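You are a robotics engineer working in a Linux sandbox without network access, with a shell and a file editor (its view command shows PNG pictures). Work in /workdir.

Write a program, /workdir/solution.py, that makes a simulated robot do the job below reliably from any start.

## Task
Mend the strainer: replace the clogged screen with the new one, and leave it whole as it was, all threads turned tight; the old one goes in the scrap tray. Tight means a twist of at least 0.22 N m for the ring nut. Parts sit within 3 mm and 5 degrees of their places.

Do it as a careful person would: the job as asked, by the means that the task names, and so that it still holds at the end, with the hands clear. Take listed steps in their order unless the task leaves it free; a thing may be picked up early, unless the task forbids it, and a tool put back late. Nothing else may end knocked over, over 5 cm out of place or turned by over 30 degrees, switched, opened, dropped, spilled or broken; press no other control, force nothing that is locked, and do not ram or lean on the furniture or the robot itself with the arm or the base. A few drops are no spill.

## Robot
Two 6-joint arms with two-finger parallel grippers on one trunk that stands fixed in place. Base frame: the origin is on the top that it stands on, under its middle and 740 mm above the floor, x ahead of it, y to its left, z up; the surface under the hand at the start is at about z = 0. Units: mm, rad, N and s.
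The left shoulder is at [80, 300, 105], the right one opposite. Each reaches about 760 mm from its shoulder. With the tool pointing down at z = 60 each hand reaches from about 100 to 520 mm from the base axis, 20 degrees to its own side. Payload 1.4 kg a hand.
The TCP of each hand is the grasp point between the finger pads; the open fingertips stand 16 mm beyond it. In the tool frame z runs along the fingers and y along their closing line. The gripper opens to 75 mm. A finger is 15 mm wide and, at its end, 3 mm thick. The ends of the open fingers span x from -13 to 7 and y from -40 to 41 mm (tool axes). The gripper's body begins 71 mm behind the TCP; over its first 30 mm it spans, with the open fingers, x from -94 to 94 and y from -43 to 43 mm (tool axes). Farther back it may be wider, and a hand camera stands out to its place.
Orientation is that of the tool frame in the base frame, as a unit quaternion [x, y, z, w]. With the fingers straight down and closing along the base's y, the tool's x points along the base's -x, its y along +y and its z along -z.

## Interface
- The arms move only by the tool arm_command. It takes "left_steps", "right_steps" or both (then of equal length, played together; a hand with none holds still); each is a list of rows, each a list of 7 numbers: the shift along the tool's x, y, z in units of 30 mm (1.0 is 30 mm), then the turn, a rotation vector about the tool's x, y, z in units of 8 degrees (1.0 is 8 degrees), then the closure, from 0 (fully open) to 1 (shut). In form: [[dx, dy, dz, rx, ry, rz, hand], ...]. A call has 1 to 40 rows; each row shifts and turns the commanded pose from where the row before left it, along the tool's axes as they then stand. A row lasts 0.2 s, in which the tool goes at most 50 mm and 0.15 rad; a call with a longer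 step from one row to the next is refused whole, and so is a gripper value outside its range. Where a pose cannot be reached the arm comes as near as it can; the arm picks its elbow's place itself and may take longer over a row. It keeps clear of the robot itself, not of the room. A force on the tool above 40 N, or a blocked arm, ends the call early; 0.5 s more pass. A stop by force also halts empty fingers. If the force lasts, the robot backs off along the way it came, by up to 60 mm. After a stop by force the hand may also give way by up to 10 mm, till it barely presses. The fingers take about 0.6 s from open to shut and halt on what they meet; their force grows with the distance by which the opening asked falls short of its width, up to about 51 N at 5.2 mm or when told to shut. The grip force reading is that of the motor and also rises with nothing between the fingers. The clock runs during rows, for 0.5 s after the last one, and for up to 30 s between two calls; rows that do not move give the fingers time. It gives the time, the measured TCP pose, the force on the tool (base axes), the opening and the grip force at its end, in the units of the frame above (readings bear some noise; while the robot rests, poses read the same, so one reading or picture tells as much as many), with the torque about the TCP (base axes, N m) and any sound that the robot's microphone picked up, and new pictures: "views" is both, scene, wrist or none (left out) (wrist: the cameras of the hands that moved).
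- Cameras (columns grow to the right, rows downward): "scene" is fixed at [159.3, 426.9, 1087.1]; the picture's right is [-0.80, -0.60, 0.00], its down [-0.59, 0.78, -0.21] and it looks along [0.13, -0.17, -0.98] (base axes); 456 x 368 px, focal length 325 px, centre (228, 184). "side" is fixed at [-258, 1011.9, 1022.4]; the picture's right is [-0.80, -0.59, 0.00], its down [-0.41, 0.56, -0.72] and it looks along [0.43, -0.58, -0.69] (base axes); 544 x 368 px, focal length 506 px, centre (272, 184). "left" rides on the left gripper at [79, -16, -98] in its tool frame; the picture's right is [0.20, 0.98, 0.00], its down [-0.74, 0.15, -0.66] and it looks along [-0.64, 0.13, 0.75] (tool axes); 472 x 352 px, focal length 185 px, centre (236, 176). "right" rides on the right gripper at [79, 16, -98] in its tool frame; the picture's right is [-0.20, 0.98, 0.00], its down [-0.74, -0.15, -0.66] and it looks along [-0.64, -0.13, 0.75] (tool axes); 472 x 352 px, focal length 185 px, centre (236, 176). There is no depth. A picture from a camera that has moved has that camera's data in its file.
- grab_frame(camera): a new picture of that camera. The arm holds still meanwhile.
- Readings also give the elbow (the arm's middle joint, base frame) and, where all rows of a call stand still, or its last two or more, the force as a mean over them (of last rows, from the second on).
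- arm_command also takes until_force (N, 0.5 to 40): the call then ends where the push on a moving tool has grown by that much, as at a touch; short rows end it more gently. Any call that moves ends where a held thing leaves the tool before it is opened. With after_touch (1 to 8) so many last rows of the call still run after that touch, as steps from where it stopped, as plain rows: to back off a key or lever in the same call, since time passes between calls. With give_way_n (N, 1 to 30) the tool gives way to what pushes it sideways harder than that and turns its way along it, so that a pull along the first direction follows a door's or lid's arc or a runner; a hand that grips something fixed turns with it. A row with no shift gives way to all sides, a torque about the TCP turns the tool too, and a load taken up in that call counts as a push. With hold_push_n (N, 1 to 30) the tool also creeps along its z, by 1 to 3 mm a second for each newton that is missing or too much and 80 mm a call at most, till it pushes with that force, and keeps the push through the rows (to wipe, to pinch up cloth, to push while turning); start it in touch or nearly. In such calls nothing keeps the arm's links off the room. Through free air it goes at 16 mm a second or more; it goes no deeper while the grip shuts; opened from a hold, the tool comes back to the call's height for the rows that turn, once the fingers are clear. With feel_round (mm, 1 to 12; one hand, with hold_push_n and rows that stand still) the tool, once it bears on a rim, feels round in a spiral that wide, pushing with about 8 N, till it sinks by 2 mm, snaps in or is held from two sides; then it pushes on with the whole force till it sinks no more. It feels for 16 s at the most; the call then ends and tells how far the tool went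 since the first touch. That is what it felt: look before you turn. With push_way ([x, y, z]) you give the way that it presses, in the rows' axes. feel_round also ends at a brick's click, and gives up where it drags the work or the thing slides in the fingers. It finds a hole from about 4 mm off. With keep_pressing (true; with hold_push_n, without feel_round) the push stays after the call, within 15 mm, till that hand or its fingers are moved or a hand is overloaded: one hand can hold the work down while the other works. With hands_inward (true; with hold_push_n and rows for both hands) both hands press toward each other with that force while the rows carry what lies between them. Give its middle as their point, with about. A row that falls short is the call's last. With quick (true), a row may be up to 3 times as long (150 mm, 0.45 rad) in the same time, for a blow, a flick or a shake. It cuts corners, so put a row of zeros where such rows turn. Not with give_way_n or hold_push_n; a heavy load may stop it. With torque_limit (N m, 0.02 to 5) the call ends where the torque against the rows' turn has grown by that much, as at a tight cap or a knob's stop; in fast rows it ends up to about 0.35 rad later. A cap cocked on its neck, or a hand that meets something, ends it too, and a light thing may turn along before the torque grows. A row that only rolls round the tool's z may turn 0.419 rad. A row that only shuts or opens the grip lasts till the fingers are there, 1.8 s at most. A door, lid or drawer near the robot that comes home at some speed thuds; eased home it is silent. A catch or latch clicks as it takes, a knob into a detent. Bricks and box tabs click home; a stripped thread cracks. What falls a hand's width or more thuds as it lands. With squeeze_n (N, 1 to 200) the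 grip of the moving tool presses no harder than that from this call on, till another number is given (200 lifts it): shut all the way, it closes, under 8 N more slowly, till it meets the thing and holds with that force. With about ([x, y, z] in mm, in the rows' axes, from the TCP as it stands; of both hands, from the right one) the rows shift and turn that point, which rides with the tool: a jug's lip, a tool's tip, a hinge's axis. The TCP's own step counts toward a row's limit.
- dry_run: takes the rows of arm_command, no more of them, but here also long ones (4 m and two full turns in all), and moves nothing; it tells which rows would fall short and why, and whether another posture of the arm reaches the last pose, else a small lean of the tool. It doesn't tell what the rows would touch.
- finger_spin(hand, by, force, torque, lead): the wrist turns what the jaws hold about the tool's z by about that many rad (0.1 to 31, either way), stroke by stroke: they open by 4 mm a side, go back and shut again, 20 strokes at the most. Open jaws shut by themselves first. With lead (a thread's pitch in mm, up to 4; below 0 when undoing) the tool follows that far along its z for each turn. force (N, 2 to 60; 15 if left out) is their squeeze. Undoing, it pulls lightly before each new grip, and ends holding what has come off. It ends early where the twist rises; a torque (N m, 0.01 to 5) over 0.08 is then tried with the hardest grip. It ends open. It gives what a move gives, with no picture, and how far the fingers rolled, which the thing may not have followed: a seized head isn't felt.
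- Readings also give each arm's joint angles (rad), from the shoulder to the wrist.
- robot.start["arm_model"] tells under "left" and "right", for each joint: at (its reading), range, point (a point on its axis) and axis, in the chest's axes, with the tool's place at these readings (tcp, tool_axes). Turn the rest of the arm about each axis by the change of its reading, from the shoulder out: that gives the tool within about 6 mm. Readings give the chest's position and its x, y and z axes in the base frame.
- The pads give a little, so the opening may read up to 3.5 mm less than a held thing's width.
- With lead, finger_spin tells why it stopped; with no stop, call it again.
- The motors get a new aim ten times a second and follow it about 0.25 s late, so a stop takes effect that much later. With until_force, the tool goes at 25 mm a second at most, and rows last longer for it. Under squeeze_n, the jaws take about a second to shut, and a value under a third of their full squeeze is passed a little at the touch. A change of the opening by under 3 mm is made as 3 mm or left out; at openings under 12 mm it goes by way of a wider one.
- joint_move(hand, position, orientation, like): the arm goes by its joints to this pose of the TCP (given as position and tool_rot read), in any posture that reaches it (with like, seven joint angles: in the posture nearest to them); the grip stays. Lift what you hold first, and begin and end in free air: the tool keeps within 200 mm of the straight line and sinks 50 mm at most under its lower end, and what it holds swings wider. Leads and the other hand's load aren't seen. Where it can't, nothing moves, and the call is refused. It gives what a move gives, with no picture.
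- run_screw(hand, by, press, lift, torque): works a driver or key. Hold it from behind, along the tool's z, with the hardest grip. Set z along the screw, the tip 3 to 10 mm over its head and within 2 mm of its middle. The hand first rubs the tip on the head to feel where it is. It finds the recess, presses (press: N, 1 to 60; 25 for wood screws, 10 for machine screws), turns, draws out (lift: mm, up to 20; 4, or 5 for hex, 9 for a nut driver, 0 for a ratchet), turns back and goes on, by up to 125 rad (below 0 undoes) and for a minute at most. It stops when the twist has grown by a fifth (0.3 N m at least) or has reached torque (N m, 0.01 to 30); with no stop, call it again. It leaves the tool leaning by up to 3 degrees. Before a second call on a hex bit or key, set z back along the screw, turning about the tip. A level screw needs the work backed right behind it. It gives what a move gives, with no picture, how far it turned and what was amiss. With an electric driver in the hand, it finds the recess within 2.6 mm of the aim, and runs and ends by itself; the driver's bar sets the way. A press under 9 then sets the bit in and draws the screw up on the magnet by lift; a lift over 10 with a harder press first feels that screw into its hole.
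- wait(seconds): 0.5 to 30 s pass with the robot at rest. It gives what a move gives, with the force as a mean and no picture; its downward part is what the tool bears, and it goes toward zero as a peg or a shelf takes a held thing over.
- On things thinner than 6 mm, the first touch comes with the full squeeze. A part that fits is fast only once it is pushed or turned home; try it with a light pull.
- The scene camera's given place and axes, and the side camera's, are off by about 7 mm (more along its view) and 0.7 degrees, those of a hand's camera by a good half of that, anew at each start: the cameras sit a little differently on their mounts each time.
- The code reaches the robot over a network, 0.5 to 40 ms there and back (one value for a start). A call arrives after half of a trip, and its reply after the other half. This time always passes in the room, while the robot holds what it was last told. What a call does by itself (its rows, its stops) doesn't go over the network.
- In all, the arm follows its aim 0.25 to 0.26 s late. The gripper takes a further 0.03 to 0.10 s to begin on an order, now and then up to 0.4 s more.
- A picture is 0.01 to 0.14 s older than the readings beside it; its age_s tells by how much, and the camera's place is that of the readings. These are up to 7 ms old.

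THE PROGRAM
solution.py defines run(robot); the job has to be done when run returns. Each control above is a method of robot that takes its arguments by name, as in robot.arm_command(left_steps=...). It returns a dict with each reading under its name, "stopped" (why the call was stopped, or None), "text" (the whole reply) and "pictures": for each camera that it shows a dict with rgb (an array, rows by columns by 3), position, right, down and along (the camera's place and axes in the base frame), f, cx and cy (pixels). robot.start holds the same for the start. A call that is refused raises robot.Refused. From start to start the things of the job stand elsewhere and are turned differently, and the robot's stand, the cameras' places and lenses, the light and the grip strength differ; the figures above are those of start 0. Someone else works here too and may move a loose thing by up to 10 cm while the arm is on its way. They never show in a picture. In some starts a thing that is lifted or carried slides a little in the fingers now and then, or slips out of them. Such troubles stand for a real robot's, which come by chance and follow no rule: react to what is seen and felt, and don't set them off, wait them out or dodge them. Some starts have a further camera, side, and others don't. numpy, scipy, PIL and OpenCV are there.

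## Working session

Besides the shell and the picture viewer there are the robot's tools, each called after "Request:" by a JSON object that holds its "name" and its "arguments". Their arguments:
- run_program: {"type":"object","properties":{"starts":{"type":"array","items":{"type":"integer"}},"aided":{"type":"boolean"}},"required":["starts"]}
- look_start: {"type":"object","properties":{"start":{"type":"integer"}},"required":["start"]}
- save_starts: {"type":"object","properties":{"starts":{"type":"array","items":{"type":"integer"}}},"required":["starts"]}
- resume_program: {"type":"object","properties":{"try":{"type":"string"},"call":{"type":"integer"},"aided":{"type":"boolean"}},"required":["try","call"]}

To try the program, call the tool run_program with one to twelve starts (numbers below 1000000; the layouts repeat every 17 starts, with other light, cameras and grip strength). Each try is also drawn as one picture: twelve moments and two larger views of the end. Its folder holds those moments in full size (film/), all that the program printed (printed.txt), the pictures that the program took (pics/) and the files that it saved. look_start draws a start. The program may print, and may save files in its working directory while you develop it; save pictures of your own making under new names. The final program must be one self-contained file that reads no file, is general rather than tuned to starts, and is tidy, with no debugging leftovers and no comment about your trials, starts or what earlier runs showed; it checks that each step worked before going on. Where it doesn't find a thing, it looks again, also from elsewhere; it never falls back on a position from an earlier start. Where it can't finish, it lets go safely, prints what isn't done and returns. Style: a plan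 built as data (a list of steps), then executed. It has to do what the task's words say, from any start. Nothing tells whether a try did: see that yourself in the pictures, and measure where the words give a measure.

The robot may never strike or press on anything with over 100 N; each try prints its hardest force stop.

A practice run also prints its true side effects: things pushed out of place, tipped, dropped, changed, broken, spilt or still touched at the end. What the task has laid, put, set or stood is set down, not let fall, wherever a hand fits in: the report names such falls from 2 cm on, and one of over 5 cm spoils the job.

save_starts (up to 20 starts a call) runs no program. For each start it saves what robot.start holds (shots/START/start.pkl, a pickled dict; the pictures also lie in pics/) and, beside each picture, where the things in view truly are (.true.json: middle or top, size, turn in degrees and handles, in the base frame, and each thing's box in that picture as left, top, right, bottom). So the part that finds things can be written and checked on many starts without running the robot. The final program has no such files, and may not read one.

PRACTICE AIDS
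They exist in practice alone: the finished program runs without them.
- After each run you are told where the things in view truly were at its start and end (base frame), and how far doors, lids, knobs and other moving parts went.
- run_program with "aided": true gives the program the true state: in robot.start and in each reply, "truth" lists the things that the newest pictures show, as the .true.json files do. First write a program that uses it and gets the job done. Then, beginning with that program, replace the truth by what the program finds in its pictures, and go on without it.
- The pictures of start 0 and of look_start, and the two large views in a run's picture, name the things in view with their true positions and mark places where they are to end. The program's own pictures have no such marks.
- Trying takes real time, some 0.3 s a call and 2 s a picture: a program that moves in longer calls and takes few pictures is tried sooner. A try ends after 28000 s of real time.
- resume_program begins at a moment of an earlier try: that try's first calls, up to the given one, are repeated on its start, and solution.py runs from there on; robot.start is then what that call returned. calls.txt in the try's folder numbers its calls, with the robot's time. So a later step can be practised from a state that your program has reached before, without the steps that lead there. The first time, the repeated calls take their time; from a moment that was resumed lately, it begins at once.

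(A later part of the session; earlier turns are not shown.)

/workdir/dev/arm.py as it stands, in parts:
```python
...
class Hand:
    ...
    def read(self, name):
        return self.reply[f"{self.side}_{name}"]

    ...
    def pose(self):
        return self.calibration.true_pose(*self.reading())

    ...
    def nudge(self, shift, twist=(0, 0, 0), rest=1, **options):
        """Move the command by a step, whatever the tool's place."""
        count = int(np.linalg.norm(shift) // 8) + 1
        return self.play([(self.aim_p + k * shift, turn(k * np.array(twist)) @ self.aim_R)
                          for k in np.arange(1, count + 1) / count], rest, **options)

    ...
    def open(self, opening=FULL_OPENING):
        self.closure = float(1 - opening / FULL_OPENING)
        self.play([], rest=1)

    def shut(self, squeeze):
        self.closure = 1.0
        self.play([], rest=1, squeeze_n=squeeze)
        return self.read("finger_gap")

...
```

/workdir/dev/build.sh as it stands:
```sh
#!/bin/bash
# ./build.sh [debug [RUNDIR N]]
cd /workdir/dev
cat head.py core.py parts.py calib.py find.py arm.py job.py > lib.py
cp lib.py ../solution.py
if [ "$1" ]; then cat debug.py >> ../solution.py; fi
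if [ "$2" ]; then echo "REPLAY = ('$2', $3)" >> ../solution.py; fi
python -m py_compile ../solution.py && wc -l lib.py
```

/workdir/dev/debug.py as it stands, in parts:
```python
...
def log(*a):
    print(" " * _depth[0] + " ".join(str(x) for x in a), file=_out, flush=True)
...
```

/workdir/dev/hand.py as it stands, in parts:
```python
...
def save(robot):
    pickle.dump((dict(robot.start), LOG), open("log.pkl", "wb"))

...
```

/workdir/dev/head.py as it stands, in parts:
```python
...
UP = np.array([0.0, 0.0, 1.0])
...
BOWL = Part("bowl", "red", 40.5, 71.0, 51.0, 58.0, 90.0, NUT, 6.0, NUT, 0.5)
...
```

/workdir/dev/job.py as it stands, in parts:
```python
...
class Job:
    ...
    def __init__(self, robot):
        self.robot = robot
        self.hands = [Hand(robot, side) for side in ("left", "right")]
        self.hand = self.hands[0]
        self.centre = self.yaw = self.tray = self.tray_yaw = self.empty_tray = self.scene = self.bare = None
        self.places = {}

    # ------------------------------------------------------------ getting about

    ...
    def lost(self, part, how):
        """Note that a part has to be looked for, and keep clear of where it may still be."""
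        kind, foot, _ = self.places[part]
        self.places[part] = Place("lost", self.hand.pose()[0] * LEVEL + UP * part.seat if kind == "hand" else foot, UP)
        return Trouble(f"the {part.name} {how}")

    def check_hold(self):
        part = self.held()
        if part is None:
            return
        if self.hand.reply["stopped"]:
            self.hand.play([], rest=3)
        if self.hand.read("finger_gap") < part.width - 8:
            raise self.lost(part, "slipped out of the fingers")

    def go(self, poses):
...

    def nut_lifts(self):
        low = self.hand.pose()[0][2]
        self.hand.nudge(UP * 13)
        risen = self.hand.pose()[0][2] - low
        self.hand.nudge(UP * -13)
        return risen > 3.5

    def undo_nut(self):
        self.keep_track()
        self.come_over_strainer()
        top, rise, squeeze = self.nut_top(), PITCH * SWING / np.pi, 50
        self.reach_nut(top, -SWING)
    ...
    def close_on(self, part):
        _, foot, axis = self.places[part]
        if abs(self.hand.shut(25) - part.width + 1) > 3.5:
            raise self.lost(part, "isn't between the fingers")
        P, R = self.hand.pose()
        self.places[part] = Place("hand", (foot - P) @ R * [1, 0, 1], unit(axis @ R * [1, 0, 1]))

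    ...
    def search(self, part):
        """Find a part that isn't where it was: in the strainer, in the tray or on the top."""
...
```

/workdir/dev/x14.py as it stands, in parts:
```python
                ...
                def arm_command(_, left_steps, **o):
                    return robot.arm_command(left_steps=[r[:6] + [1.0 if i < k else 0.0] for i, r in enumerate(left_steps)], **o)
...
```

View /workdir/runs/031_start67/film.png

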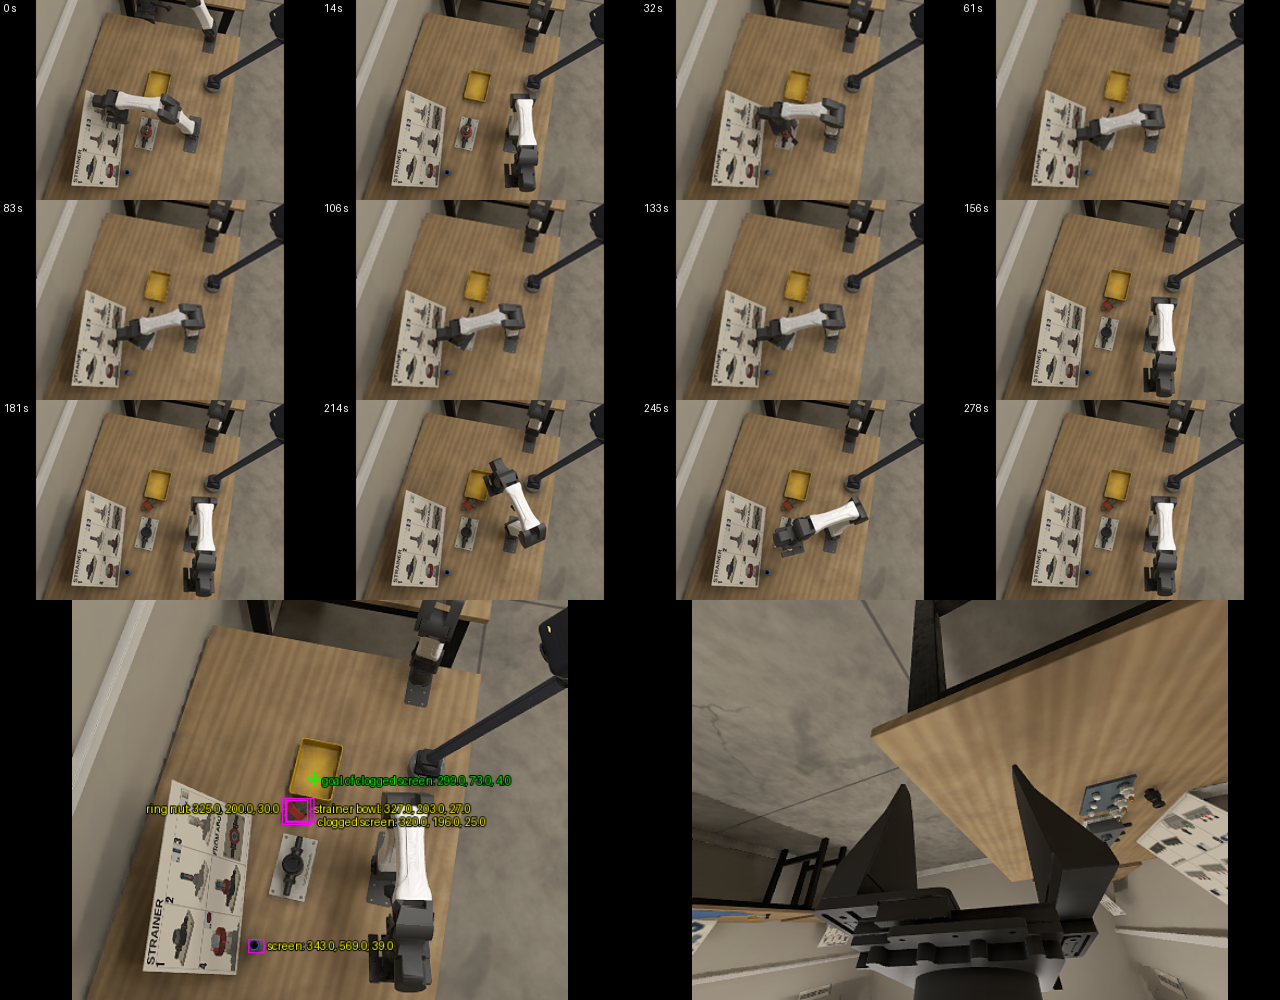

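```bash
cd /workdir; python - <<'E'
from PIL import Image, ImageDraw
fs=['pics/022_left.png','pics/024_left.png','pics/085_scene.png','pics/087_left.png','pics/096_left.png','film/06_133s.png']
out=Image.new('RGB',(480*3,370*2))
for k,f in enumerate(fs):
    im=Image.open('runs/031_start67/'+f).convert('RGB'); print(f,im.size); im.thumbnail((480,370)); ImageDraw.Draw(im).text((4,4),f); out.paste(im,(k%3*480,k//3*370))
out.save('/tmp/a.png')
E
sed -n 18,56p runs/031_start67/calls.txt | tr '\n' ';'; echo; sed -n 18,80p runs/031_start68/calls.txt | tr '\n' ';'
```

```text
pics/022_left.png (472, 352)
pics/024_left.png (472, 352)
pics/085_scene.png (456, 368)
pics/087_left.png (472, 352)
pics/096_left.png (472, 352)
film/06_133s.png (640, 400)
18 27.7 s grab_frame;19 29.2 s arm_command;20 29.2 s grab_frame;21 32.0 s arm_command;22 33.2 s arm_command;23 37.6 s arm_command;24 38.6 s arm_command;25 42.8 s arm_command;26 44.8 s arm_command;27 49.3 s arm_command;28 50.2 s arm_command;29 54.5 s arm_command;30 56.2 s arm_command;31 60.7 s arm_command;32 61.6 s arm_command;33 65.9 s arm_command;34 67.6 s arm_command;35 72.1 s arm_command;36 73.0 s arm_command;37 77.3 s arm_command;38 79.0 s arm_command;39 83.5 s arm_command;40 84.4 s arm_command;41 88.7 s arm_command;42 90.2 s arm_command;43 94.7 s arm_command;44 95.6 s arm_command;45 99.8 s arm_command;46 101.6 s arm_command;47 106.1 s arm_command;48 107.0 s arm_command;49 111.2 s arm_command;50 112.8 s arm_command;51 117.2 s arm_command;52 118.4 s arm_command;53 119.5 s arm_command;54 120.5 s arm_command;55 124.8 s arm_command;56 126.6 s arm_command;
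18 27.6 s grab_frame;19 29.0 s arm_command;20 29.0 s grab_frame;21 31.9 s arm_command;22 33.3 s arm_command;23 37.8 s arm_command;24 38.7 s arm_command;25 43.0 s arm_command;26 44.5 s arm_command;27 49.0 s arm_command;28 49.9 s arm_command;29 54.1 s arm_command;30 56.1 s arm_command;31 60.5 s arm_command;32 61.5 s arm_command;33 65.8 s arm_command;34 67.3 s arm_command;35 71.8 s arm_command;36 72.7 s arm_command;37 77.0 s arm_command;38 78.5 s arm_command;39 83.0 s arm_command;40 83.9 s arm_command;41 88.1 s arm_command;42 89.7 s arm_command;43 94.1 s arm_command;44 95.1 s arm_command;45 99.4 s arm_command;46 101.0 s arm_command;47 105.4 s arm_command;48 106.4 s arm_command;49 110.6 s arm_command;50 112.0 s arm_command;51 116.4 s arm_command;52 117.6 s arm_command;53 118.7 s arm_command;54 119.7 s arm_command;55 124.0 s arm_command;56 125.6 s arm_command;57 130.0 s arm_command;58 131.2 s arm_command;59 132.3 s arm_command;60 133.3 s arm_command;61 136.1 s arm_command;62 137.2 s arm_command;63 137.2 s grab_frame;64 139.0 s arm_command;65 139.0 s grab_frame;66 140.4 s arm_command;67 142.6 s arm_command;68 144.6 s arm_command;69 146.9 s arm_command;70 150.3 s arm_command;71 150.4 s grab_frame;72 151.3 s arm_command;73 152.3 s arm_command;74 153.2 s arm_command;75 154.2 s arm_command;76 155.1 s arm_command;77 156.1 s arm_command;78 157.0 s arm_command;79 157.8 s arm_command;80 158.7 s arm_command;
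```

View /tmp/a.png

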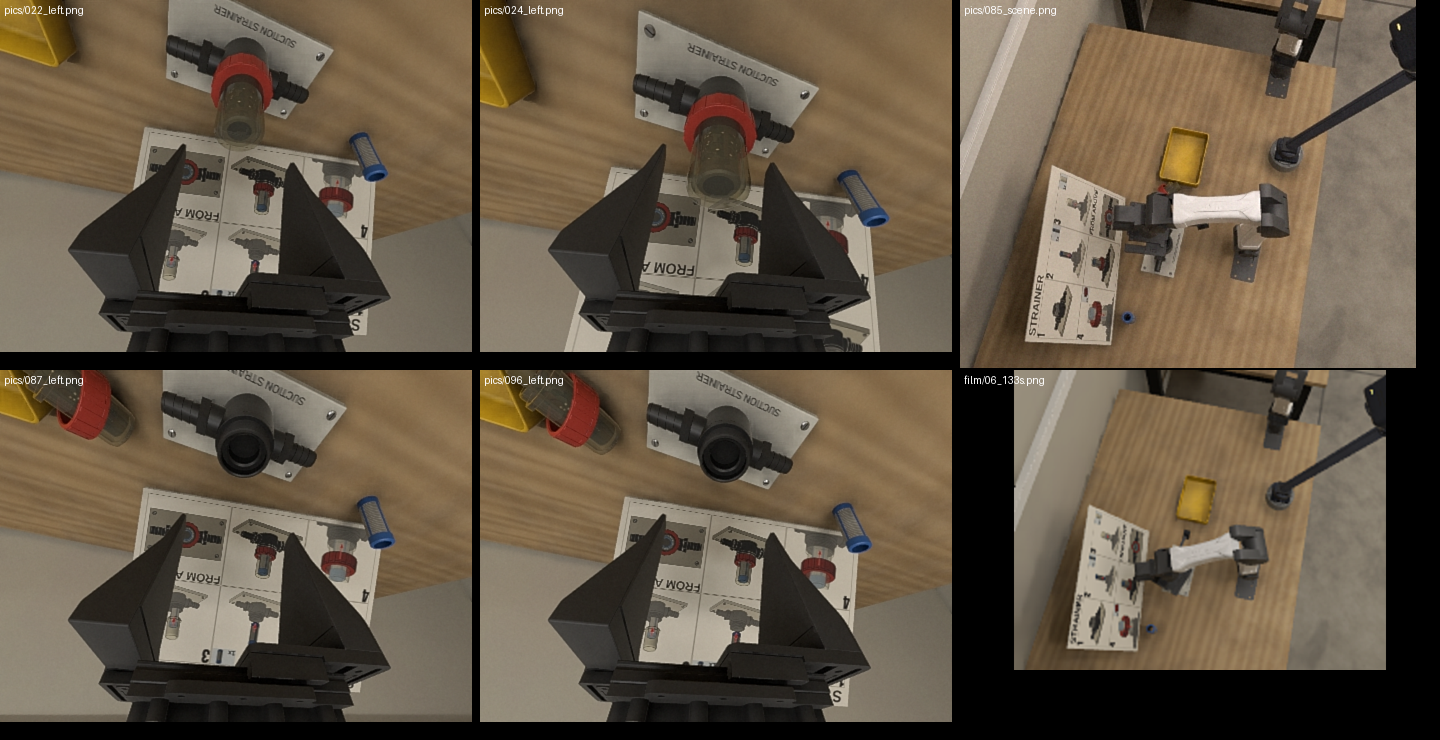

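```bash
cd /workdir; cat > solution.py <<'E'
def run(robot):
    s = robot.start
    print({k: v for k, v in s.items() if k.startswith("left_") or k in ("clock", "stopped")})
    print([l for l in s["text"].split("\n") if not l.startswith(("left_", "right_", "chest"))])
    for cam in ("left", "scene"):
        r = robot.grab_frame(camera=cam)
        print(cam, [(o["name"], o["centre"], o["tilt"]) for o in r.get("truth", []) if "centre" in o and o["name"] in ("strainer bowl", "ring nut", "clogged screen")])
E
```

```text
(no output)
```

Request:
{"name": "resume_program", "arguments": {"try": "runs/031_start67", "call": 60, "aided": true}}

```text
start 67: the program ran to its end; ended at 134 s after 2 calls; force stops 0; side effects: none; picture: runs/032_start67/film.png
truly, at the start (base frame, mm): screen middle [343.0, 569.0, 39.0], turned -174.0 degrees; strainer bowl middle [300.0, 350.0, 93.0], turned -90.0 degrees; ring nut middle [300.0, 350.0, 62.0], turned -90.0 degrees; clogged screen middle [300.0, 350.0, 83.0], turned -90.0 degrees; scrap tray top [300.0, 80.0, 4.0], turned -90.0 degrees; leaflet middle [507.0, 456.0, 133.0], turned -81.0 degrees; scrap tray middle [300.0, 80.0, 20.0], turned -90.0 degrees
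truly, at the end (base frame, mm): screen middle [343.0, 569.0, 39.0], turned -174.0 degrees; strainer bowl middle [324.0, 199.0, 28.0], turned -29.0 degrees; ring nut middle [323.0, 197.0, 30.0], turned -97.0 degrees; clogged screen middle [316.0, 193.0, 27.0], turned 15.0 degrees; scrap tray top [299.0, 73.0, 4.0], turned -90.0 degrees; leaflet middle [507.0, 456.0, 133.0], turned -81.0 degrees; scrap tray middle [299.0, 73.0, 20.0], turned -90.0 degrees
{'stopped': None, 'clock': 134.3, 'left_position': [297.8, 351.0, 73.1], 'left_tool_rot': [-0.57, 0.821, 0.016, -0.003], 'left_force': [0.6, 0.1, 0.3], 'left_mean force': [0.98, 0.12, 0.83], 'left_ft_torque': [0.02, 0.03, 0.01], 'left_finger_gap': 74.9, 'left_finger_force': 0.1, 'left_joint angles': [-0.332, 0.024, 0.0, 2.007, 1.124, 1.6, 0.881], 'left_elbow': [85.2, 308.9, 368.9]}
['clock: 134.3', "left joints allow a turn about the tool's z of: [3.142, -1.047]"]
left [('strainer bowl', [318.0, 197.0, 30.0], 108), ('ring nut', [319.0, 197.0, 30.0], 107), ('clogged screen', [311.0, 191.0, 33.0], 114)]
scene [('strainer bowl', [322.0, 199.0, 29.0], 105), ('ring nut', [322.0, 196.0, 30.0], 109), ('clogged screen', [314.0, 193.0, 28.0], 106)]
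```

Request:
{"name": "resume_program", "arguments": {"try": "runs/031_start67", "call": 62, "aided": true}}

```text
start 67: the program ran to its end; ended at 139 s after 2 calls; force stops 0; side effects: none; picture: runs/033_start67/film.png
truly, at the start (base frame, mm): screen middle [343.0, 569.0, 39.0], turned -174.0 degrees; strainer bowl middle [300.0, 350.0, 93.0], turned -90.0 degrees; ring nut middle [300.0, 350.0, 62.0], turned -90.0 degrees; clogged screen middle [300.0, 350.0, 83.0], turned -90.0 degrees; scrap tray top [300.0, 80.0, 4.0], turned -90.0 degrees; leaflet middle [507.0, 456.0, 133.0], turned -81.0 degrees; scrap tray middle [300.0, 80.0, 20.0], turned -90.0 degrees
truly, at the end (base frame, mm): screen middle [343.0, 569.0, 39.0], turned -174.0 degrees; strainer bowl middle [327.0, 203.0, 27.0], turned -27.0 degrees; ring nut middle [325.0, 200.0, 30.0], turned -105.0 degrees; clogged screen middle [320.0, 196.0, 25.0], turned 15.0 degrees; scrap tray top [299.0, 73.0, 4.0], turned -90.0 degrees; leaflet middle [507.0, 456.0, 133.0], turned -81.0 degrees; scrap tray middle [299.0, 73.0, 20.0], turned -90.0 degrees
{'stopped': None, 'clock': 138.4, 'left_position': [300.3, 353.9, 152.9], 'left_tool_rot': [-0.057, 0.992, 0.025, 0.11], 'left_force': [0.4, 0.4, -1.2], 'left_ft_torque': [0.05, 0.02, 0.0], 'left_finger_gap': 74.9, 'left_finger_force': 0.1, 'left_joint angles': [-0.192, -0.134, 0.0, 1.827, 1.223, 1.592, -0.08], 'left_elbow': [45.1, 297.0, 367.1]}
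['clock: 138.4', "left joints allow a turn about the tool's z of: [2.094, -2.269]"]
left [('strainer bowl', [327.0, 203.0, 27.0], 104), ('ring nut', [325.0, 200.0, 30.0], 117), ('clogged screen', [320.0, 196.0, 25.0], 104)]
scene [('strainer bowl', [327.0, 203.0, 27.0], 104), ('ring nut', [325.0, 200.0, 30.0], 117), ('clogged screen', [320.0, 196.0, 25.0], 104)]
```

Request:
{"name": "resume_program", "arguments": {"try": "runs/031_start67", "call": 59, "aided": true}}

```text
start 67: the program ran to its end; ended at 133 s after 2 calls; force stops 0; side effects: filter nut is still touched; picture: runs/034_start67/film.png
truly, at the start (base frame, mm): screen middle [343.0, 569.0, 39.0], turned -174.0 degrees; strainer bowl middle [300.0, 350.0, 93.0], turned -90.0 degrees; ring nut middle [300.0, 350.0, 62.0], turned -90.0 degrees; clogged screen middle [300.0, 350.0, 83.0], turned -90.0 degrees; scrap tray top [300.0, 80.0, 4.0], turned -90.0 degrees; leaflet middle [507.0, 456.0, 133.0], turned -81.0 degrees; scrap tray middle [300.0, 80.0, 20.0], turned -90.0 degrees
truly, at the end (base frame, mm): screen middle [343.0, 569.0, 39.0], turned -174.0 degrees; strainer bowl middle [300.0, 350.0, 93.0], turned -90.0 degrees; ring nut middle [301.0, 351.0, 72.0], turned -47.0 degrees; clogged screen middle [300.0, 350.0, 83.0], turned -90.0 degrees; scrap tray top [300.0, 80.0, 4.0], turned -90.0 degrees; leaflet middle [507.0, 456.0, 133.0], turned -81.0 degrees; scrap tray middle [300.0, 80.0, 20.0], turned -90.0 degrees
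{'stopped': None, 'clock': 133.3, 'left_position': [298.2, 350.8, 73.7], 'left_tool_rot': [-0.57, 0.821, 0.016, -0.002], 'left_force': [0.3, 0.2, 0.3], 'left_ft_torque': [0.0, 0.05, -0.01], 'left_finger_gap': 56.9, 'left_finger_force': 21.2, 'left_joint angles': [-0.33, 0.024, 0.0, 2.004, 1.126, 1.6, 0.883], 'left_elbow': [85.1, 309.0, 369.1]}
['clock: 133.3', "left joints allow a turn about the tool's z of: [3.142, -1.047]"]
left [('strainer bowl', [300.0, 350.0, 93.0], 0), ('ring nut', [301.0, 351.0, 72.0], 0), ('clogged screen', [300.0, 350.0, 83.0], 0)]
scene [('strainer bowl', [300.0, 350.0, 93.0], 0), ('ring nut', [301.0, 351.0, 72.0], 0), ('clogged screen', [300.0, 350.0, 83.0], 0)]
```

Request:
{"name": "resume_program", "arguments": {"try": "runs/031_start67", "call": 58, "aided": true}}

```text
start 67: the program ran to its end; ended at 132 s after 2 calls; force stops 0; side effects: filter nut is still touched; picture: runs/035_start67/film.png
truly, at the start (base frame, mm): screen middle [343.0, 569.0, 39.0], turned -174.0 degrees; strainer bowl middle [300.0, 350.0, 93.0], turned -90.0 degrees; ring nut middle [300.0, 350.0, 62.0], turned -90.0 degrees; clogged screen middle [300.0, 350.0, 83.0], turned -90.0 degrees; scrap tray top [300.0, 80.0, 4.0], turned -90.0 degrees; leaflet middle [507.0, 456.0, 133.0], turned -81.0 degrees; scrap tray middle [300.0, 80.0, 20.0], turned -90.0 degrees
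truly, at the end (base frame, mm): screen middle [343.0, 569.0, 39.0], turned -174.0 degrees; strainer bowl middle [300.0, 350.0, 93.0], turned -90.0 degrees; ring nut middle [299.0, 350.0, 80.0], turned -47.0 degrees; clogged screen middle [300.0, 350.0, 83.0], turned -90.0 degrees; scrap tray top [300.0, 80.0, 4.0], turned -90.0 degrees; leaflet middle [507.0, 456.0, 133.0], turned -81.0 degrees; scrap tray middle [300.0, 80.0, 20.0], turned -90.0 degrees
{'stopped': None, 'clock': 132.2, 'left_position': [296.6, 350.0, 81.9], 'left_tool_rot': [-0.569, 0.822, 0.017, -0.008], 'left_force': [0.5, 0.2, -1.3], 'left_ft_torque': [0.0, 0.01, 0.0], 'left_finger_gap': 56.9, 'left_finger_force': 21.2, 'left_joint angles': [-0.33, 0.021, 0.0, 1.976, 1.168, 1.6, 0.883], 'left_elbow': [84.1, 308.0, 369.1]}
['clock: 132.2', "left joints allow a turn about the tool's z of: [3.142, -1.047]"]
left [('strainer bowl', [300.0, 350.0, 93.0], 0), ('ring nut', [299.0, 350.0, 80.0], 1), ('clogged screen', [300.0, 350.0, 83.0], 0)]
scene [('strainer bowl', [300.0, 350.0, 93.0], 0), ('ring nut', [299.0, 350.0, 80.0], 1), ('clogged screen', [300.0, 350.0, 83.0], 0)]
```

Request:
{"name": "resume_program", "arguments": {"try": "runs/031_start67", "call": 57, "aided": true}}

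```text
start 67: the program ran to its end; ended at 131 s after 2 calls; force stops 0; side effects: filter nut is still touched; picture: runs/036_start67/film.png
truly, at the start (base frame, mm): screen middle [343.0, 569.0, 39.0], turned -174.0 degrees; strainer bowl middle [300.0, 350.0, 93.0], turned -90.0 degrees; ring nut middle [300.0, 350.0, 62.0], turned -90.0 degrees; clogged screen middle [300.0, 350.0, 83.0], turned -90.0 degrees; scrap tray top [300.0, 80.0, 4.0], turned -90.0 degrees; leaflet middle [507.0, 456.0, 133.0], turned -81.0 degrees; scrap tray middle [300.0, 80.0, 20.0], turned -90.0 degrees
truly, at the end (base frame, mm): screen middle [343.0, 569.0, 39.0], turned -174.0 degrees; strainer bowl middle [300.0, 350.0, 93.0], turned -90.0 degrees; ring nut middle [300.0, 350.0, 70.0], turned -47.0 degrees; clogged screen middle [300.0, 350.0, 83.0], turned -90.0 degrees; scrap tray top [300.0, 80.0, 4.0], turned -90.0 degrees; leaflet middle [507.0, 456.0, 133.0], turned -81.0 degrees; scrap tray middle [300.0, 80.0, 20.0], turned -90.0 degrees
{'stopped': None, 'clock': 131.0, 'left_position': [297.9, 350.1, 71.5], 'left_tool_rot': [-0.567, 0.823, 0.018, -0.007], 'left_force': [0.9, 0.3, -0.2], 'left_ft_torque': [0.0, -0.01, -0.01], 'left_finger_gap': 56.9, 'left_finger_force': 21.2, 'left_joint angles': [-0.326, 0.035, 0.0, 2.004, 1.126, 1.6, 0.88], 'left_elbow': [88.1, 309.0, 369.1]}
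['clock: 131.0', "left joints allow a turn about the tool's z of: [3.142, -1.047]"]
left [('strainer bowl', [300.0, 350.0, 93.0], 0), ('ring nut', [300.0, 350.0, 70.0], 1), ('clogged screen', [300.0, 350.0, 83.0], 0)]
scene [('strainer bowl', [300.0, 350.0, 93.0], 0), ('ring nut', [300.0, 350.0, 70.0], 1), ('clogged screen', [300.0, 350.0, 83.0], 0)]
```

```bash
cd /workdir; cat > dev/probe.py <<'E'
def show(robot, tag, r):
    p = robot.grab_frame(camera="left")
    print(tag, r["clock"], r["left_position"], r["left_finger_gap"], r["stopped"], [(o["centre"], o["tilt"]) for o in p.get("truth", []) if "centre" in o and o["name"] in ("strainer bowl", "ring nut")], [l for l in r["text"].split("\n") if not l.startswith(("left", "right_", "chest", "clock"))])
def cmd(robot, tag, rows, **k):
    show(robot, tag, robot.arm_command(left_steps=rows, **k))
E
cat dev/probe.py > solution.py; cat >> solution.py <<'E'
def run(robot):
    cmd(robot, "down", [[0,0,5/30,0,0,0,1],[0]*6+[1]])
    cmd(robot, "open", [[0]*7])
E
```

```text
(no output)
```

Request:
{"name": "resume_program", "arguments": {"try": "runs/031_start67", "call": 59, "aided": true}}

```text
start 67: the program ran to its end; ended at 136 s after 4 calls; force stops 0; side effects: none; picture: runs/037_start67/film.png
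truly, at the start (base frame, mm): screen middle [343.0, 569.0, 39.0], turned -174.0 degrees; strainer bowl middle [300.0, 350.0, 93.0], turned -90.0 degrees; ring nut middle [300.0, 350.0, 62.0], turned -90.0 degrees; clogged screen middle [300.0, 350.0, 83.0], turned -90.0 degrees; scrap tray top [300.0, 80.0, 4.0], turned -90.0 degrees; leaflet middle [507.0, 456.0, 133.0], turned -81.0 degrees; scrap tray middle [300.0, 80.0, 20.0], turned -90.0 degrees
truly, at the end (base frame, mm): screen middle [343.0, 569.0, 39.0], turned -174.0 degrees; strainer bowl middle [300.0, 350.0, 93.0], turned -90.0 degrees; ring nut middle [300.0, 350.0, 70.0], turned -47.0 degrees; clogged screen middle [300.0, 350.0, 83.0], turned -90.0 degrees; scrap tray top [300.0, 80.0, 4.0], turned -90.0 degrees; leaflet middle [507.0, 456.0, 133.0], turned -81.0 degrees; scrap tray middle [300.0, 80.0, 20.0], turned -90.0 degrees
down 134.9 [297.9, 349.9, 70.9] 56.9 None [([300.0, 350.0, 93.0], 0), ([300.0, 350.0, 70.0], 0)] []
open 135.9 [297.9, 350.1, 70.1] 74.9 None [([300.0, 350.0, 93.0], 0), ([300.0, 350.0, 70.0], 0)] []
```

```bash
cd /workdir; cat dev/probe.py > solution.py; cat >> solution.py <<'E'
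def run(robot):
    cmd(robot, "wait", [[0]*6+[1]]*5)
    cmd(robot, "open", [[0]*7])
E
```

```text
(no output)
```

Request:
{"name": "resume_program", "arguments": {"try": "runs/031_start67", "call": 59, "aided": true}}

```text
start 67: the program ran to its end; ended at 136 s after 4 calls; force stops 0; side effects: none; picture: runs/038_start67/film.png
truly, at the start (base frame, mm): screen middle [343.0, 569.0, 39.0], turned -174.0 degrees; strainer bowl middle [300.0, 350.0, 93.0], turned -90.0 degrees; ring nut middle [300.0, 350.0, 62.0], turned -90.0 degrees; clogged screen middle [300.0, 350.0, 83.0], turned -90.0 degrees; scrap tray top [300.0, 80.0, 4.0], turned -90.0 degrees; leaflet middle [507.0, 456.0, 133.0], turned -81.0 degrees; scrap tray middle [300.0, 80.0, 20.0], turned -90.0 degrees
truly, at the end (base frame, mm): screen middle [343.0, 569.0, 39.0], turned -174.0 degrees; strainer bowl middle [300.0, 350.0, 93.0], turned -90.0 degrees; ring nut middle [300.0, 350.0, 70.0], turned -47.0 degrees; clogged screen middle [300.0, 350.0, 83.0], turned -90.0 degrees; scrap tray top [300.0, 80.0, 4.0], turned -90.0 degrees; leaflet middle [507.0, 456.0, 133.0], turned -81.0 degrees; scrap tray middle [300.0, 80.0, 20.0], turned -90.0 degrees
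wait 134.8 [298.1, 350.7, 73.6] 56.9 None [([300.0, 350.0, 93.0], 0), ([301.0, 351.0, 72.0], 0)] []
open 135.8 [297.9, 350.9, 72.9] 74.9 None [([300.0, 350.0, 93.0], 0), ([300.0, 350.0, 70.0], 0)] []
```

```bash
cd /workdir; cat dev/probe.py > solution.py; cat >> solution.py <<'E'
def run(robot):
    cmd(robot, "open", [[0]*7])
E
```

```text
(no output)
```

Request:
{"name": "resume_program", "arguments": {"try": "runs/031_start67", "call": 59, "aided": true}}

```text
start 67: the program ran to its end; ended at 134 s after 2 calls; force stops 0; side effects: none; picture: runs/039_start67/film.png
truly, at the start (base frame, mm): screen middle [343.0, 569.0, 39.0], turned -174.0 degrees; strainer bowl middle [300.0, 350.0, 93.0], turned -90.0 degrees; ring nut middle [300.0, 350.0, 62.0], turned -90.0 degrees; clogged screen middle [300.0, 350.0, 83.0], turned -90.0 degrees; scrap tray top [300.0, 80.0, 4.0], turned -90.0 degrees; leaflet middle [507.0, 456.0, 133.0], turned -81.0 degrees; scrap tray middle [300.0, 80.0, 20.0], turned -90.0 degrees
truly, at the end (base frame, mm): screen middle [343.0, 569.0, 39.0], turned -174.0 degrees; strainer bowl middle [319.0, 198.0, 30.0], turned -22.0 degrees; ring nut middle [320.0, 197.0, 30.0], turned -84.0 degrees; clogged screen middle [311.0, 192.0, 33.0], turned 30.0 degrees; scrap tray top [299.0, 73.0, 4.0], turned -90.0 degrees; leaflet middle [507.0, 456.0, 133.0], turned -81.0 degrees; scrap tray middle [299.0, 73.0, 20.0], turned -90.0 degrees
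open 134.2 [297.9, 350.9, 73.0] 74.9 None [([318.0, 197.0, 30.0], 109), ([319.0, 197.0, 31.0], 107)] []
```

```bash
cd /workdir; cat dev/probe.py > solution.py; cat >> solution.py <<'E'
import time
def run(robot):
    time.sleep(0.25)
    cmd(robot, "open", [[0]*7])
E
```

```text
(no output)
```

Request:
{"name": "resume_program", "arguments": {"try": "runs/031_start67", "call": 59, "aided": true}}

```text
start 67: the program ran to its end; ended at 135 s after 2 calls; force stops 0; side effects: none; picture: runs/040_start67/film.png
truly, at the start (base frame, mm): screen middle [343.0, 569.0, 39.0], turned -174.0 degrees; strainer bowl middle [300.0, 350.0, 93.0], turned -90.0 degrees; ring nut middle [300.0, 350.0, 62.0], turned -90.0 degrees; clogged screen middle [300.0, 350.0, 83.0], turned -90.0 degrees; scrap tray top [300.0, 80.0, 4.0], turned -90.0 degrees; leaflet middle [507.0, 456.0, 133.0], turned -81.0 degrees; scrap tray middle [300.0, 80.0, 20.0], turned -90.0 degrees
truly, at the end (base frame, mm): screen middle [343.0, 569.0, 39.0], turned -174.0 degrees; strainer bowl middle [300.0, 350.0, 93.0], turned -99.0 degrees; ring nut middle [300.0, 350.0, 70.0], turned -36.0 degrees; clogged screen middle [300.0, 350.0, 83.0], turned -90.0 degrees; scrap tray top [300.0, 80.0, 4.0], turned -90.0 degrees; leaflet middle [507.0, 456.0, 133.0], turned -81.0 degrees; scrap tray middle [300.0, 80.0, 20.0], turned -90.0 degrees
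open 134.5 [298.0, 350.8, 73.0] 74.9 None [([300.0, 350.0, 93.0], 0), ([300.0, 350.0, 70.0], 0)] []
```

```bash
cd /workdir; cat dev/probe.py > solution.py; cat >> solution.py <<'E'
def run(robot):
    r = robot.arm_command(left_steps=[[0,0,9/30,0,0,0,1],[0,0,9/30,0,0,0,1],[0]*6+[1]])
    print(r["clock"], r["left_position"], r["left_force"])
    cmd(robot, "open", [[0]*7])
E
```

```text
(no output)
```

Request:
{"name": "resume_program", "arguments": {"try": "runs/031_start67", "call": 58, "aided": true}}

```text
start 67: the program ran to its end; ended at 135 s after 3 calls; force stops 0; side effects: none; picture: runs/041_start67/film.png
truly, at the start (base frame, mm): screen middle [343.0, 569.0, 39.0], turned -174.0 degrees; strainer bowl middle [300.0, 350.0, 93.0], turned -90.0 degrees; ring nut middle [300.0, 350.0, 62.0], turned -90.0 degrees; clogged screen middle [300.0, 350.0, 83.0], turned -90.0 degrees; scrap tray top [300.0, 80.0, 4.0], turned -90.0 degrees; leaflet middle [507.0, 456.0, 133.0], turned -81.0 degrees; scrap tray middle [300.0, 80.0, 20.0], turned -90.0 degrees
truly, at the end (base frame, mm): screen middle [343.0, 569.0, 39.0], turned -174.0 degrees; strainer bowl middle [300.0, 350.0, 93.0], turned -90.0 degrees; ring nut middle [300.0, 350.0, 70.0], turned -48.0 degrees; clogged screen middle [300.0, 350.0, 83.0], turned -90.0 degrees; scrap tray top [300.0, 80.0, 4.0], turned -90.0 degrees; leaflet middle [507.0, 456.0, 133.0], turned -81.0 degrees; scrap tray middle [300.0, 80.0, 20.0], turned -90.0 degrees
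133.8 [297.9, 350.3, 70.9] [1.8, 0.1, 3.8]
open 134.8 [297.2, 350.2, 68.3] 74.9 None [([300.0, 350.0, 93.0], 0), ([300.0, 350.0, 70.0], 0)] []
```

```bash
cd /workdir/dev; python - <<'E'
s=open('job.py').read()
old='''    def nut_lifts(self):
        low = self.hand.pose()[0][2]
        self.hand.nudge(UP * 13)
        risen = self.hand.pose()[0][2] - low
        self.hand.nudge(UP * -13)
        return risen > 3.5
'''
new='''    def nut_lifts(self):
        """Try the nut with a light pull, then set it down on its thread again."""
        low = self.hand.pose()[0][2]
        self.hand.nudge(UP * 13)
        risen = self.hand.pose()[0][2] - low
        for drop in (19, 4, 4, 4):
            self.hand.nudge(UP * -drop)
            if self.hand.pose()[0][2] < low + 0.2:
                break
        return risen > 3.5
'''
assert old in s; s=s.replace(old,new)
old='''        self.places = {}

'''
new='''        self.places, self.slipped = {}, set()

'''
assert s.count(old)==1; s=s.replace(old,new)
old='''            raise self.lost(part, "slipped out of the fingers")
'''
new='''            self.slipped.add(part)
            raise self.lost(part, "slipped out of the fingers")
'''
assert s.count(old)==1; s=s.replace(old,new)
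old='''        if abs(self.hand.shut(25) - part.width + 1) > 3.5:
'''
new='''        squeeze = 40 if part is BOWL and part in self.slipped else 25
        if abs(self.hand.shut(squeeze) - part.width + 1) > 3.5:
'''
assert s.count(old)==1; s=s.replace(old,new)
open('job.py','w').write(s)
E
./build.sh debug
cat > t_nl.py <<'E'
import sys,glob,re
for f in sorted(glob.glob('/workdir/runs/%s_start*/log.txt'%sys.argv[1])):
    L=open(f).read().split('\n'); out=[]
    for i,l in enumerate(L):
        if l.strip()=='> nut_lifts':
            z=lambda l: float(re.search(r'P \[([^\]]*)\]',l).group(1).split()[2])
            zs=[z(L[i-1])]; j=i+1
            while not L[j].strip().startswith('<'): zs.append(z(L[j])); j+=1
            out.append('%s %s'%([round(v-zs[0],1) for v in zs[1:]], L[j].split()[-1][0]))
    print(f.split('/')[3], *out)
E
python t_nl.py 029; python t_nl.py 019
```

```text
1479 lib.py
029_start37 [0.7, -0.1] F [8.7, 1.7] T
029_start40 [0.6, 0.1] F [10.1, 1.6] T
029_start41 [1.1, 0.1] F [11.4, 2.9] T
029_start42 [0.6, 0.0] F [11.1, 2.0] T
029_start43 [0.7, 0.1] F [11.3, 3.0] T
029_start44 [0.6, -0.3] F [10.4, 3.0] T
029_start45 [0.8, 0.2] F [11.9, 1.9] T
029_start46 [0.6, 0.0] F [9.3, -0.5] T
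029_start47 [0.8, 0.2] F [10.5, 0.9] T
029_start49 [0.8, 0.2] F [10.5, 1.2] T
029_start51 [0.4, 0.2] F [12.0, 1.8] T
029_start52 [0.7, 0.0] F [10.9, 1.3] T
019_start29 [0.6, -0.1] F [10.2, 0.3] T
019_start30 [0.6, 0.2] F [11.2, 0.8] T
019_start31 [0.5, 0.0] F [11.0, 2.3] T
019_start32 [0.5, -0.1] F [10.6, 2.0] T
019_start33 [1.0, 0.3] F [10.4, 2.2] T
019_start34 [1.1, 0.3] F [11.2, 2.5] T
019_start35 [0.8, 0.1] F [9.8, 2.6] T
019_start36 [0.6, 0.1] F [10.5, 1.7] T
019_start37 [1.1, 0.4] F [10.3, 1.4] T
019_start38 [0.6, 0.0] F [10.0, 2.7] T
019_start39 [0.5, 0.0] F [10.7, 2.1] T
019_start40 [0.6, -0.1] F [10.9, 1.7] T
```

Request:
{"name": "run_program", "arguments": {"starts": [67,44,53,60,42,8,15,5005,77,78,79,80], "aided": false}}

```text
start 67: the program ran to its end; ended at 407 s after 244 calls; force stops 0; side effects: none; picture: runs/042_start67/film.png
truly, at the start (base frame, mm): screen middle [343.0, 569.0, 39.0], turned -174.0 degrees; strainer bowl middle [300.0, 350.0, 93.0], turned -90.0 degrees; ring nut middle [300.0, 350.0, 62.0], turned -90.0 degrees; clogged screen middle [300.0, 350.0, 83.0], turned -90.0 degrees; scrap tray top [300.0, 80.0, 4.0], turned -90.0 degrees; leaflet middle [507.0, 456.0, 133.0], turned -81.0 degrees; scrap tray middle [300.0, 80.0, 20.0], turned -90.0 degrees
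truly, at the end (base frame, mm): screen middle [300.0, 350.0, 83.0], turned 151.0 degrees; strainer bowl middle [300.0, 350.0, 93.0], turned -92.0 degrees; ring nut middle [300.0, 350.0, 62.0], turned -79.0 degrees; clogged screen middle [300.0, 80.0, 43.0], turned -143.0 degrees; scrap tray top [300.0, 80.0, 4.0], turned -90.0 degrees
The strainer is mended.

start 44: the program ran to its end; ended at 411 s after 243 calls; force stops 0; side effects: none; picture: runs/042_start44/film.png
truly, at the start (base frame, mm): screen middle [225.0, 97.0, 39.0], turned 178.0 degrees; strainer bowl middle [350.0, 150.0, 93.0], turned -90.0 degrees; ring nut middle [350.0, 150.0, 62.0], turned -90.0 degrees; clogged screen middle [350.0, 150.0, 83.0], turned -90.0 degrees; scrap tray top [350.0, -120.0, 4.0], turned -90.0 degrees; leaflet middle [535.0, 266.0, 133.0], turned -78.0 degrees; scrap tray middle [350.0, -120.0, 20.0], turned -90.0 degrees
truly, at the end (base frame, mm): screen middle [351.0, 150.0, 83.0], turned -158.0 degrees; strainer bowl middle [351.0, 150.0, 93.0], turned -90.0 degrees; ring nut middle [350.0, 150.0, 62.0], turned -77.0 degrees; clogged screen middle [334.0, -78.0, 43.0], turned -125.0 degrees; scrap tray top [350.0, -120.0, 4.0], turned -90.0 degrees
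The strainer is mended.

start 53: the program ran to its end; ended at 408 s after 238 calls; force stops 0; side effects: none; picture: runs/042_start53/film.png
truly, at the start (base frame, mm): screen middle [285.0, 219.0, 39.0], turned -17.0 degrees; strainer bowl middle [250.0, 50.0, 93.0], turned -90.0 degrees; ring nut middle [250.0, 50.0, 62.0], turned -90.0 degrees; clogged screen middle [250.0, 50.0, 83.0], turned -90.0 degrees; scrap tray top [250.0, -220.0, 4.0], turned -90.0 degrees; scrap tray middle [250.0, -220.0, 20.0], turned -90.0 degrees; leaflet middle [554.0, 55.0, 133.0], turned -94.0 degrees
truly, at the end (base frame, mm): screen middle [250.0, 51.0, 83.0], turned -52.0 degrees; strainer bowl middle [250.0, 50.0, 93.0], turned -91.0 degrees; ring nut middle [250.0, 50.0, 62.0], turned -77.0 degrees; clogged screen middle [224.0, -175.0, 43.0], turned -108.0 degrees; scrap tray top [250.0, -220.0, 4.0], turned -90.0 degrees; scrap tray middle [250.0, -220.0, 20.0], turned -90.0 degrees
The strainer is mended.

start 60: the program ran to its end; ended at 413 s after 250 calls; force stops 0; side effects: none; picture: runs/042_start60/film.png
truly, at the start (base frame, mm): screen middle [101.0, 146.0, 39.0], turned -59.0 degrees; strainer bowl middle [300.0, 100.0, 93.0], turned -90.0 degrees; ring nut middle [300.0, 100.0, 62.0], turned -90.0 degrees; clogged screen middle [300.0, 100.0, 83.0], turned -90.0 degrees; scrap tray top [300.0, -170.0, 4.0], turned -90.0 degrees; scrap tray middle [300.0, -170.0, 20.0], turned -90.0 degrees; leaflet middle [526.0, 62.0, 133.0], turned -91.0 degrees
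truly, at the end (base frame, mm): screen middle [300.0, 100.0, 83.0], turned -70.0 degrees; strainer bowl middle [301.0, 100.0, 93.0], turned -90.0 degrees; ring nut middle [300.0, 100.0, 62.0], turned -80.0 degrees; clogged screen middle [280.0, -131.0, 43.0], turned -112.0 degrees; scrap tray top [300.0, -170.0, 4.0], turned -90.0 degrees
The strainer is mended.

start 42: the program ran to its end; ended at 418 s after 251 calls; force stops 0; side effects: none; picture: runs/042_start42/film.png
truly, at the start (base frame, mm): screen middle [375.0, 291.0, 39.0], turned -64.0 degrees; strainer bowl middle [354.0, 71.0, 93.0], turned -135.0 degrees; ring nut middle [354.0, 71.0, 62.0], turned -135.0 degrees; clogged screen middle [354.0, 71.0, 83.0], turned -135.0 degrees; scrap tray top [163.0, -120.0, 4.0], turned -135.0 degrees; scrap tray middle [163.0, -120.0, 20.0], turned -135.0 degrees; leaflet middle [507.0, -135.0, 133.0], turned -148.0 degrees
truly, at the end (base frame, mm): screen middle [353.0, 71.0, 83.0], turned -100.0 degrees; strainer bowl middle [354.0, 70.0, 93.0], turned -141.0 degrees; ring nut middle [354.0, 71.0, 62.0], turned -126.0 degrees; clogged screen middle [160.0, -96.0, 43.0], turned -178.0 degrees; scrap tray top [163.0, -120.0, 4.0], turned -135.0 degrees; scrap tray middle [163.0, -120.0, 20.0], turned -135.0 degrees
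set the bowl and its nut aside: the bowl slipped out of the fingers
The strainer is mended.

start 8: the program ran to its end; ended at 415 s after 243 calls; force stops 0; side effects: none; picture: runs/042_start8/film.png
truly, at the start (base frame, mm): screen middle [375.0, 291.0, 39.0], turned -64.0 degrees; strainer bowl middle [354.0, 71.0, 93.0], turned -135.0 degrees; ring nut middle [354.0, 71.0, 62.0], turned -135.0 degrees; clogged screen middle [354.0, 71.0, 83.0], turned -135.0 degrees; scrap tray top [163.0, -120.0, 4.0], turned -135.0 degrees; scrap tray middle [163.0, -120.0, 20.0], turned -135.0 degrees; leaflet middle [507.0, -135.0, 133.0], turned -148.0 degrees
truly, at the end (base frame, mm): screen middle [353.0, 71.0, 83.0], turned -105.0 degrees; strainer bowl middle [353.0, 71.0, 93.0], turned -136.0 degrees; ring nut middle [354.0, 71.0, 62.0], turned -124.0 degrees; clogged screen middle [162.0, -95.0, 43.0], turned -173.0 degrees; scrap tray top [163.0, -120.0, 4.0], turned -135.0 degrees; scrap tray middle [163.0, -120.0, 20.0], turned -135.0 degrees
The strainer is mended.

start 15: the program ran to its end; ended at 402 s after 234 calls; force stops 0; side effects: none; picture: runs/042_start15/film.png
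truly, at the start (base frame, mm): screen middle [151.0, 190.0, 39.0], turned 90.0 degrees; strainer bowl middle [300.0, 100.0, 93.0], turned -90.0 degrees; ring nut middle [300.0, 100.0, 62.0], turned -90.0 degrees; clogged screen middle [300.0, 100.0, 83.0], turned -90.0 degrees; scrap tray top [300.0, -170.0, 4.0], turned -90.0 degrees; scrap tray middle [300.0, -170.0, 20.0], turned -90.0 degrees; leaflet middle [542.0, 148.0, 133.0], turned -106.0 degrees
truly, at the end (base frame, mm): screen middle [300.0, 100.0, 83.0], turned 76.0 degrees; strainer bowl middle [300.0, 100.0, 93.0], turned -89.0 degrees; ring nut middle [300.0, 100.0, 62.0], turned -83.0 degrees; clogged screen middle [280.0, -124.0, 43.0], turned -114.0 degrees; scrap tray top [300.0, -170.0, 4.0], turned -90.0 degrees
The strainer is mended.

start 5005: the program ran to its end; ended at 406 s after 234 calls; force stops 0; side effects: none; picture: runs/042_start5005/film.png
truly, at the start (base frame, mm): screen middle [265.0, 469.0, 39.0], turned -157.0 degrees; strainer bowl middle [300.0, 200.0, 93.0], turned -90.0 degrees; ring nut middle [300.0, 200.0, 62.0], turned -90.0 degrees; clogged screen middle [300.0, 200.0, 83.0], turned -90.0 degrees; scrap tray top [300.0, -70.0, 4.0], turned -90.0 degrees; leaflet middle [582.0, 228.0, 133.0], turned -92.0 degrees; scrap tray middle [300.0, -70.0, 20.0], turned -90.0 degrees
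truly, at the end (base frame, mm): screen middle [300.0, 200.0, 83.0], turned 145.0 degrees; strainer bowl middle [300.0, 200.0, 93.0], turned -93.0 degrees; ring nut middle [300.0, 200.0, 62.0], turned -83.0 degrees; clogged screen middle [285.0, -30.0, 43.0], turned -124.0 degrees; scrap tray top [300.0, -70.0, 4.0], turned -90.0 degrees
The strainer is mended.

start 77: the program ran to its end; ended at 400 s after 236 calls; force stops 0; side effects: none; picture: runs/042_start77/film.png
truly, at the start (base frame, mm): screen middle [101.0, 146.0, 39.0], turned -59.0 degrees; strainer bowl middle [300.0, 100.0, 93.0], turned -90.0 degrees; ring nut middle [300.0, 100.0, 62.0], turned -90.0 degrees; clogged screen middle [300.0, 100.0, 83.0], turned -90.0 degrees; scrap tray top [300.0, -170.0, 4.0], turned -90.0 degrees; scrap tray middle [300.0, -170.0, 20.0], turned -90.0 degrees; leaflet middle [526.0, 62.0, 133.0], turned -91.0 degrees
truly, at the end (base frame, mm): screen middle [300.0, 100.0, 83.0], turned -69.0 degrees; strainer bowl middle [300.0, 100.0, 93.0], turned -90.0 degrees; ring nut middle [300.0, 100.0, 62.0], turned -83.0 degrees; clogged screen middle [279.0, -126.0, 43.0], turned -113.0 degrees; scrap tray top [300.0, -170.0, 4.0], turned -90.0 degrees
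The strainer is mended.

start 78: the program ran to its end; ended at 413 s after 248 calls; force stops 0; side effects: none; picture: runs/042_start78/film.png
truly, at the start (base frame, mm): screen middle [225.0, 97.0, 39.0], turned 178.0 degrees; strainer bowl middle [350.0, 150.0, 93.0], turned -90.0 degrees; ring nut middle [350.0, 150.0, 62.0], turned -90.0 degrees; clogged screen middle [350.0, 150.0, 83.0], turned -90.0 degrees; scrap tray top [350.0, -120.0, 4.0], turned -90.0 degrees; leaflet middle [535.0, 266.0, 133.0], turned -78.0 degrees; scrap tray middle [350.0, -120.0, 20.0], turned -90.0 degrees
truly, at the end (base frame, mm): screen middle [351.0, 150.0, 83.0], turned -158.0 degrees; strainer bowl middle [350.0, 150.0, 93.0], turned -90.0 degrees; ring nut middle [350.0, 150.0, 62.0], turned -82.0 degrees; clogged screen middle [329.0, -84.0, 43.0], turned -116.0 degrees; scrap tray top [350.0, -120.0, 4.0], turned -90.0 degrees
The strainer is mended.

start 79: the program ran to its end; ended at 409 s after 240 calls; force stops 0; side effects: none; picture: runs/042_start79/film.png
truly, at the start (base frame, mm): screen middle [178.0, 168.0, 39.0], turned 115.0 degrees; strainer bowl middle [350.0, 50.0, 93.0], turned -90.0 degrees; ring nut middle [350.0, 50.0, 62.0], turned -90.0 degrees; clogged screen middle [350.0, 50.0, 83.0], turned -90.0 degrees; scrap tray top [350.0, -220.0, 4.0], turned -90.0 degrees; scrap tray middle [350.0, -220.0, 20.0], turned -90.0 degrees; leaflet middle [568.0, -38.0, 133.0], turned -102.0 degrees
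truly, at the end (base frame, mm): screen middle [350.0, 50.0, 83.0], turned 99.0 degrees; strainer bowl middle [351.0, 50.0, 93.0], turned -94.0 degrees; ring nut middle [350.0, 50.0, 62.0], turned -83.0 degrees; clogged screen middle [339.0, -178.0, 43.0], turned -108.0 degrees; scrap tray top [350.0, -220.0, 4.0], turned -90.0 degrees; scrap tray middle [350.0, -220.0, 20.0], turned -90.0 degrees
The strainer is mended.

start 80: the program ran to its end; ended at 406 s after 239 calls; force stops 0; side effects: none; picture: runs/042_start80/film.png
truly, at the start (base frame, mm): screen middle [235.0, 153.0, 39.0], turned -179.0 degrees; strainer bowl middle [350.0, 50.0, 93.0], turned -90.0 degrees; ring nut middle [350.0, 50.0, 62.0], turned -90.0 degrees; clogged screen middle [350.0, 50.0, 83.0], turned -90.0 degrees; scrap tray top [350.0, -220.0, 4.0], turned -90.0 degrees; scrap tray middle [350.0, -220.0, 20.0], turned -90.0 degrees; leaflet middle [567.0, 59.0, 133.0], turned -90.0 degrees
truly, at the end (base frame, mm): screen middle [350.0, 51.0, 83.0], turned 178.0 degrees; strainer bowl middle [351.0, 50.0, 93.0], turned -88.0 degrees; ring nut middle [350.0, 50.0, 62.0], turned -84.0 degrees; clogged screen middle [332.0, -179.0, 43.0], turned -110.0 degrees; scrap tray top [350.0, -220.0, 4.0], turned -90.0 degrees
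The strainer is mended.
```

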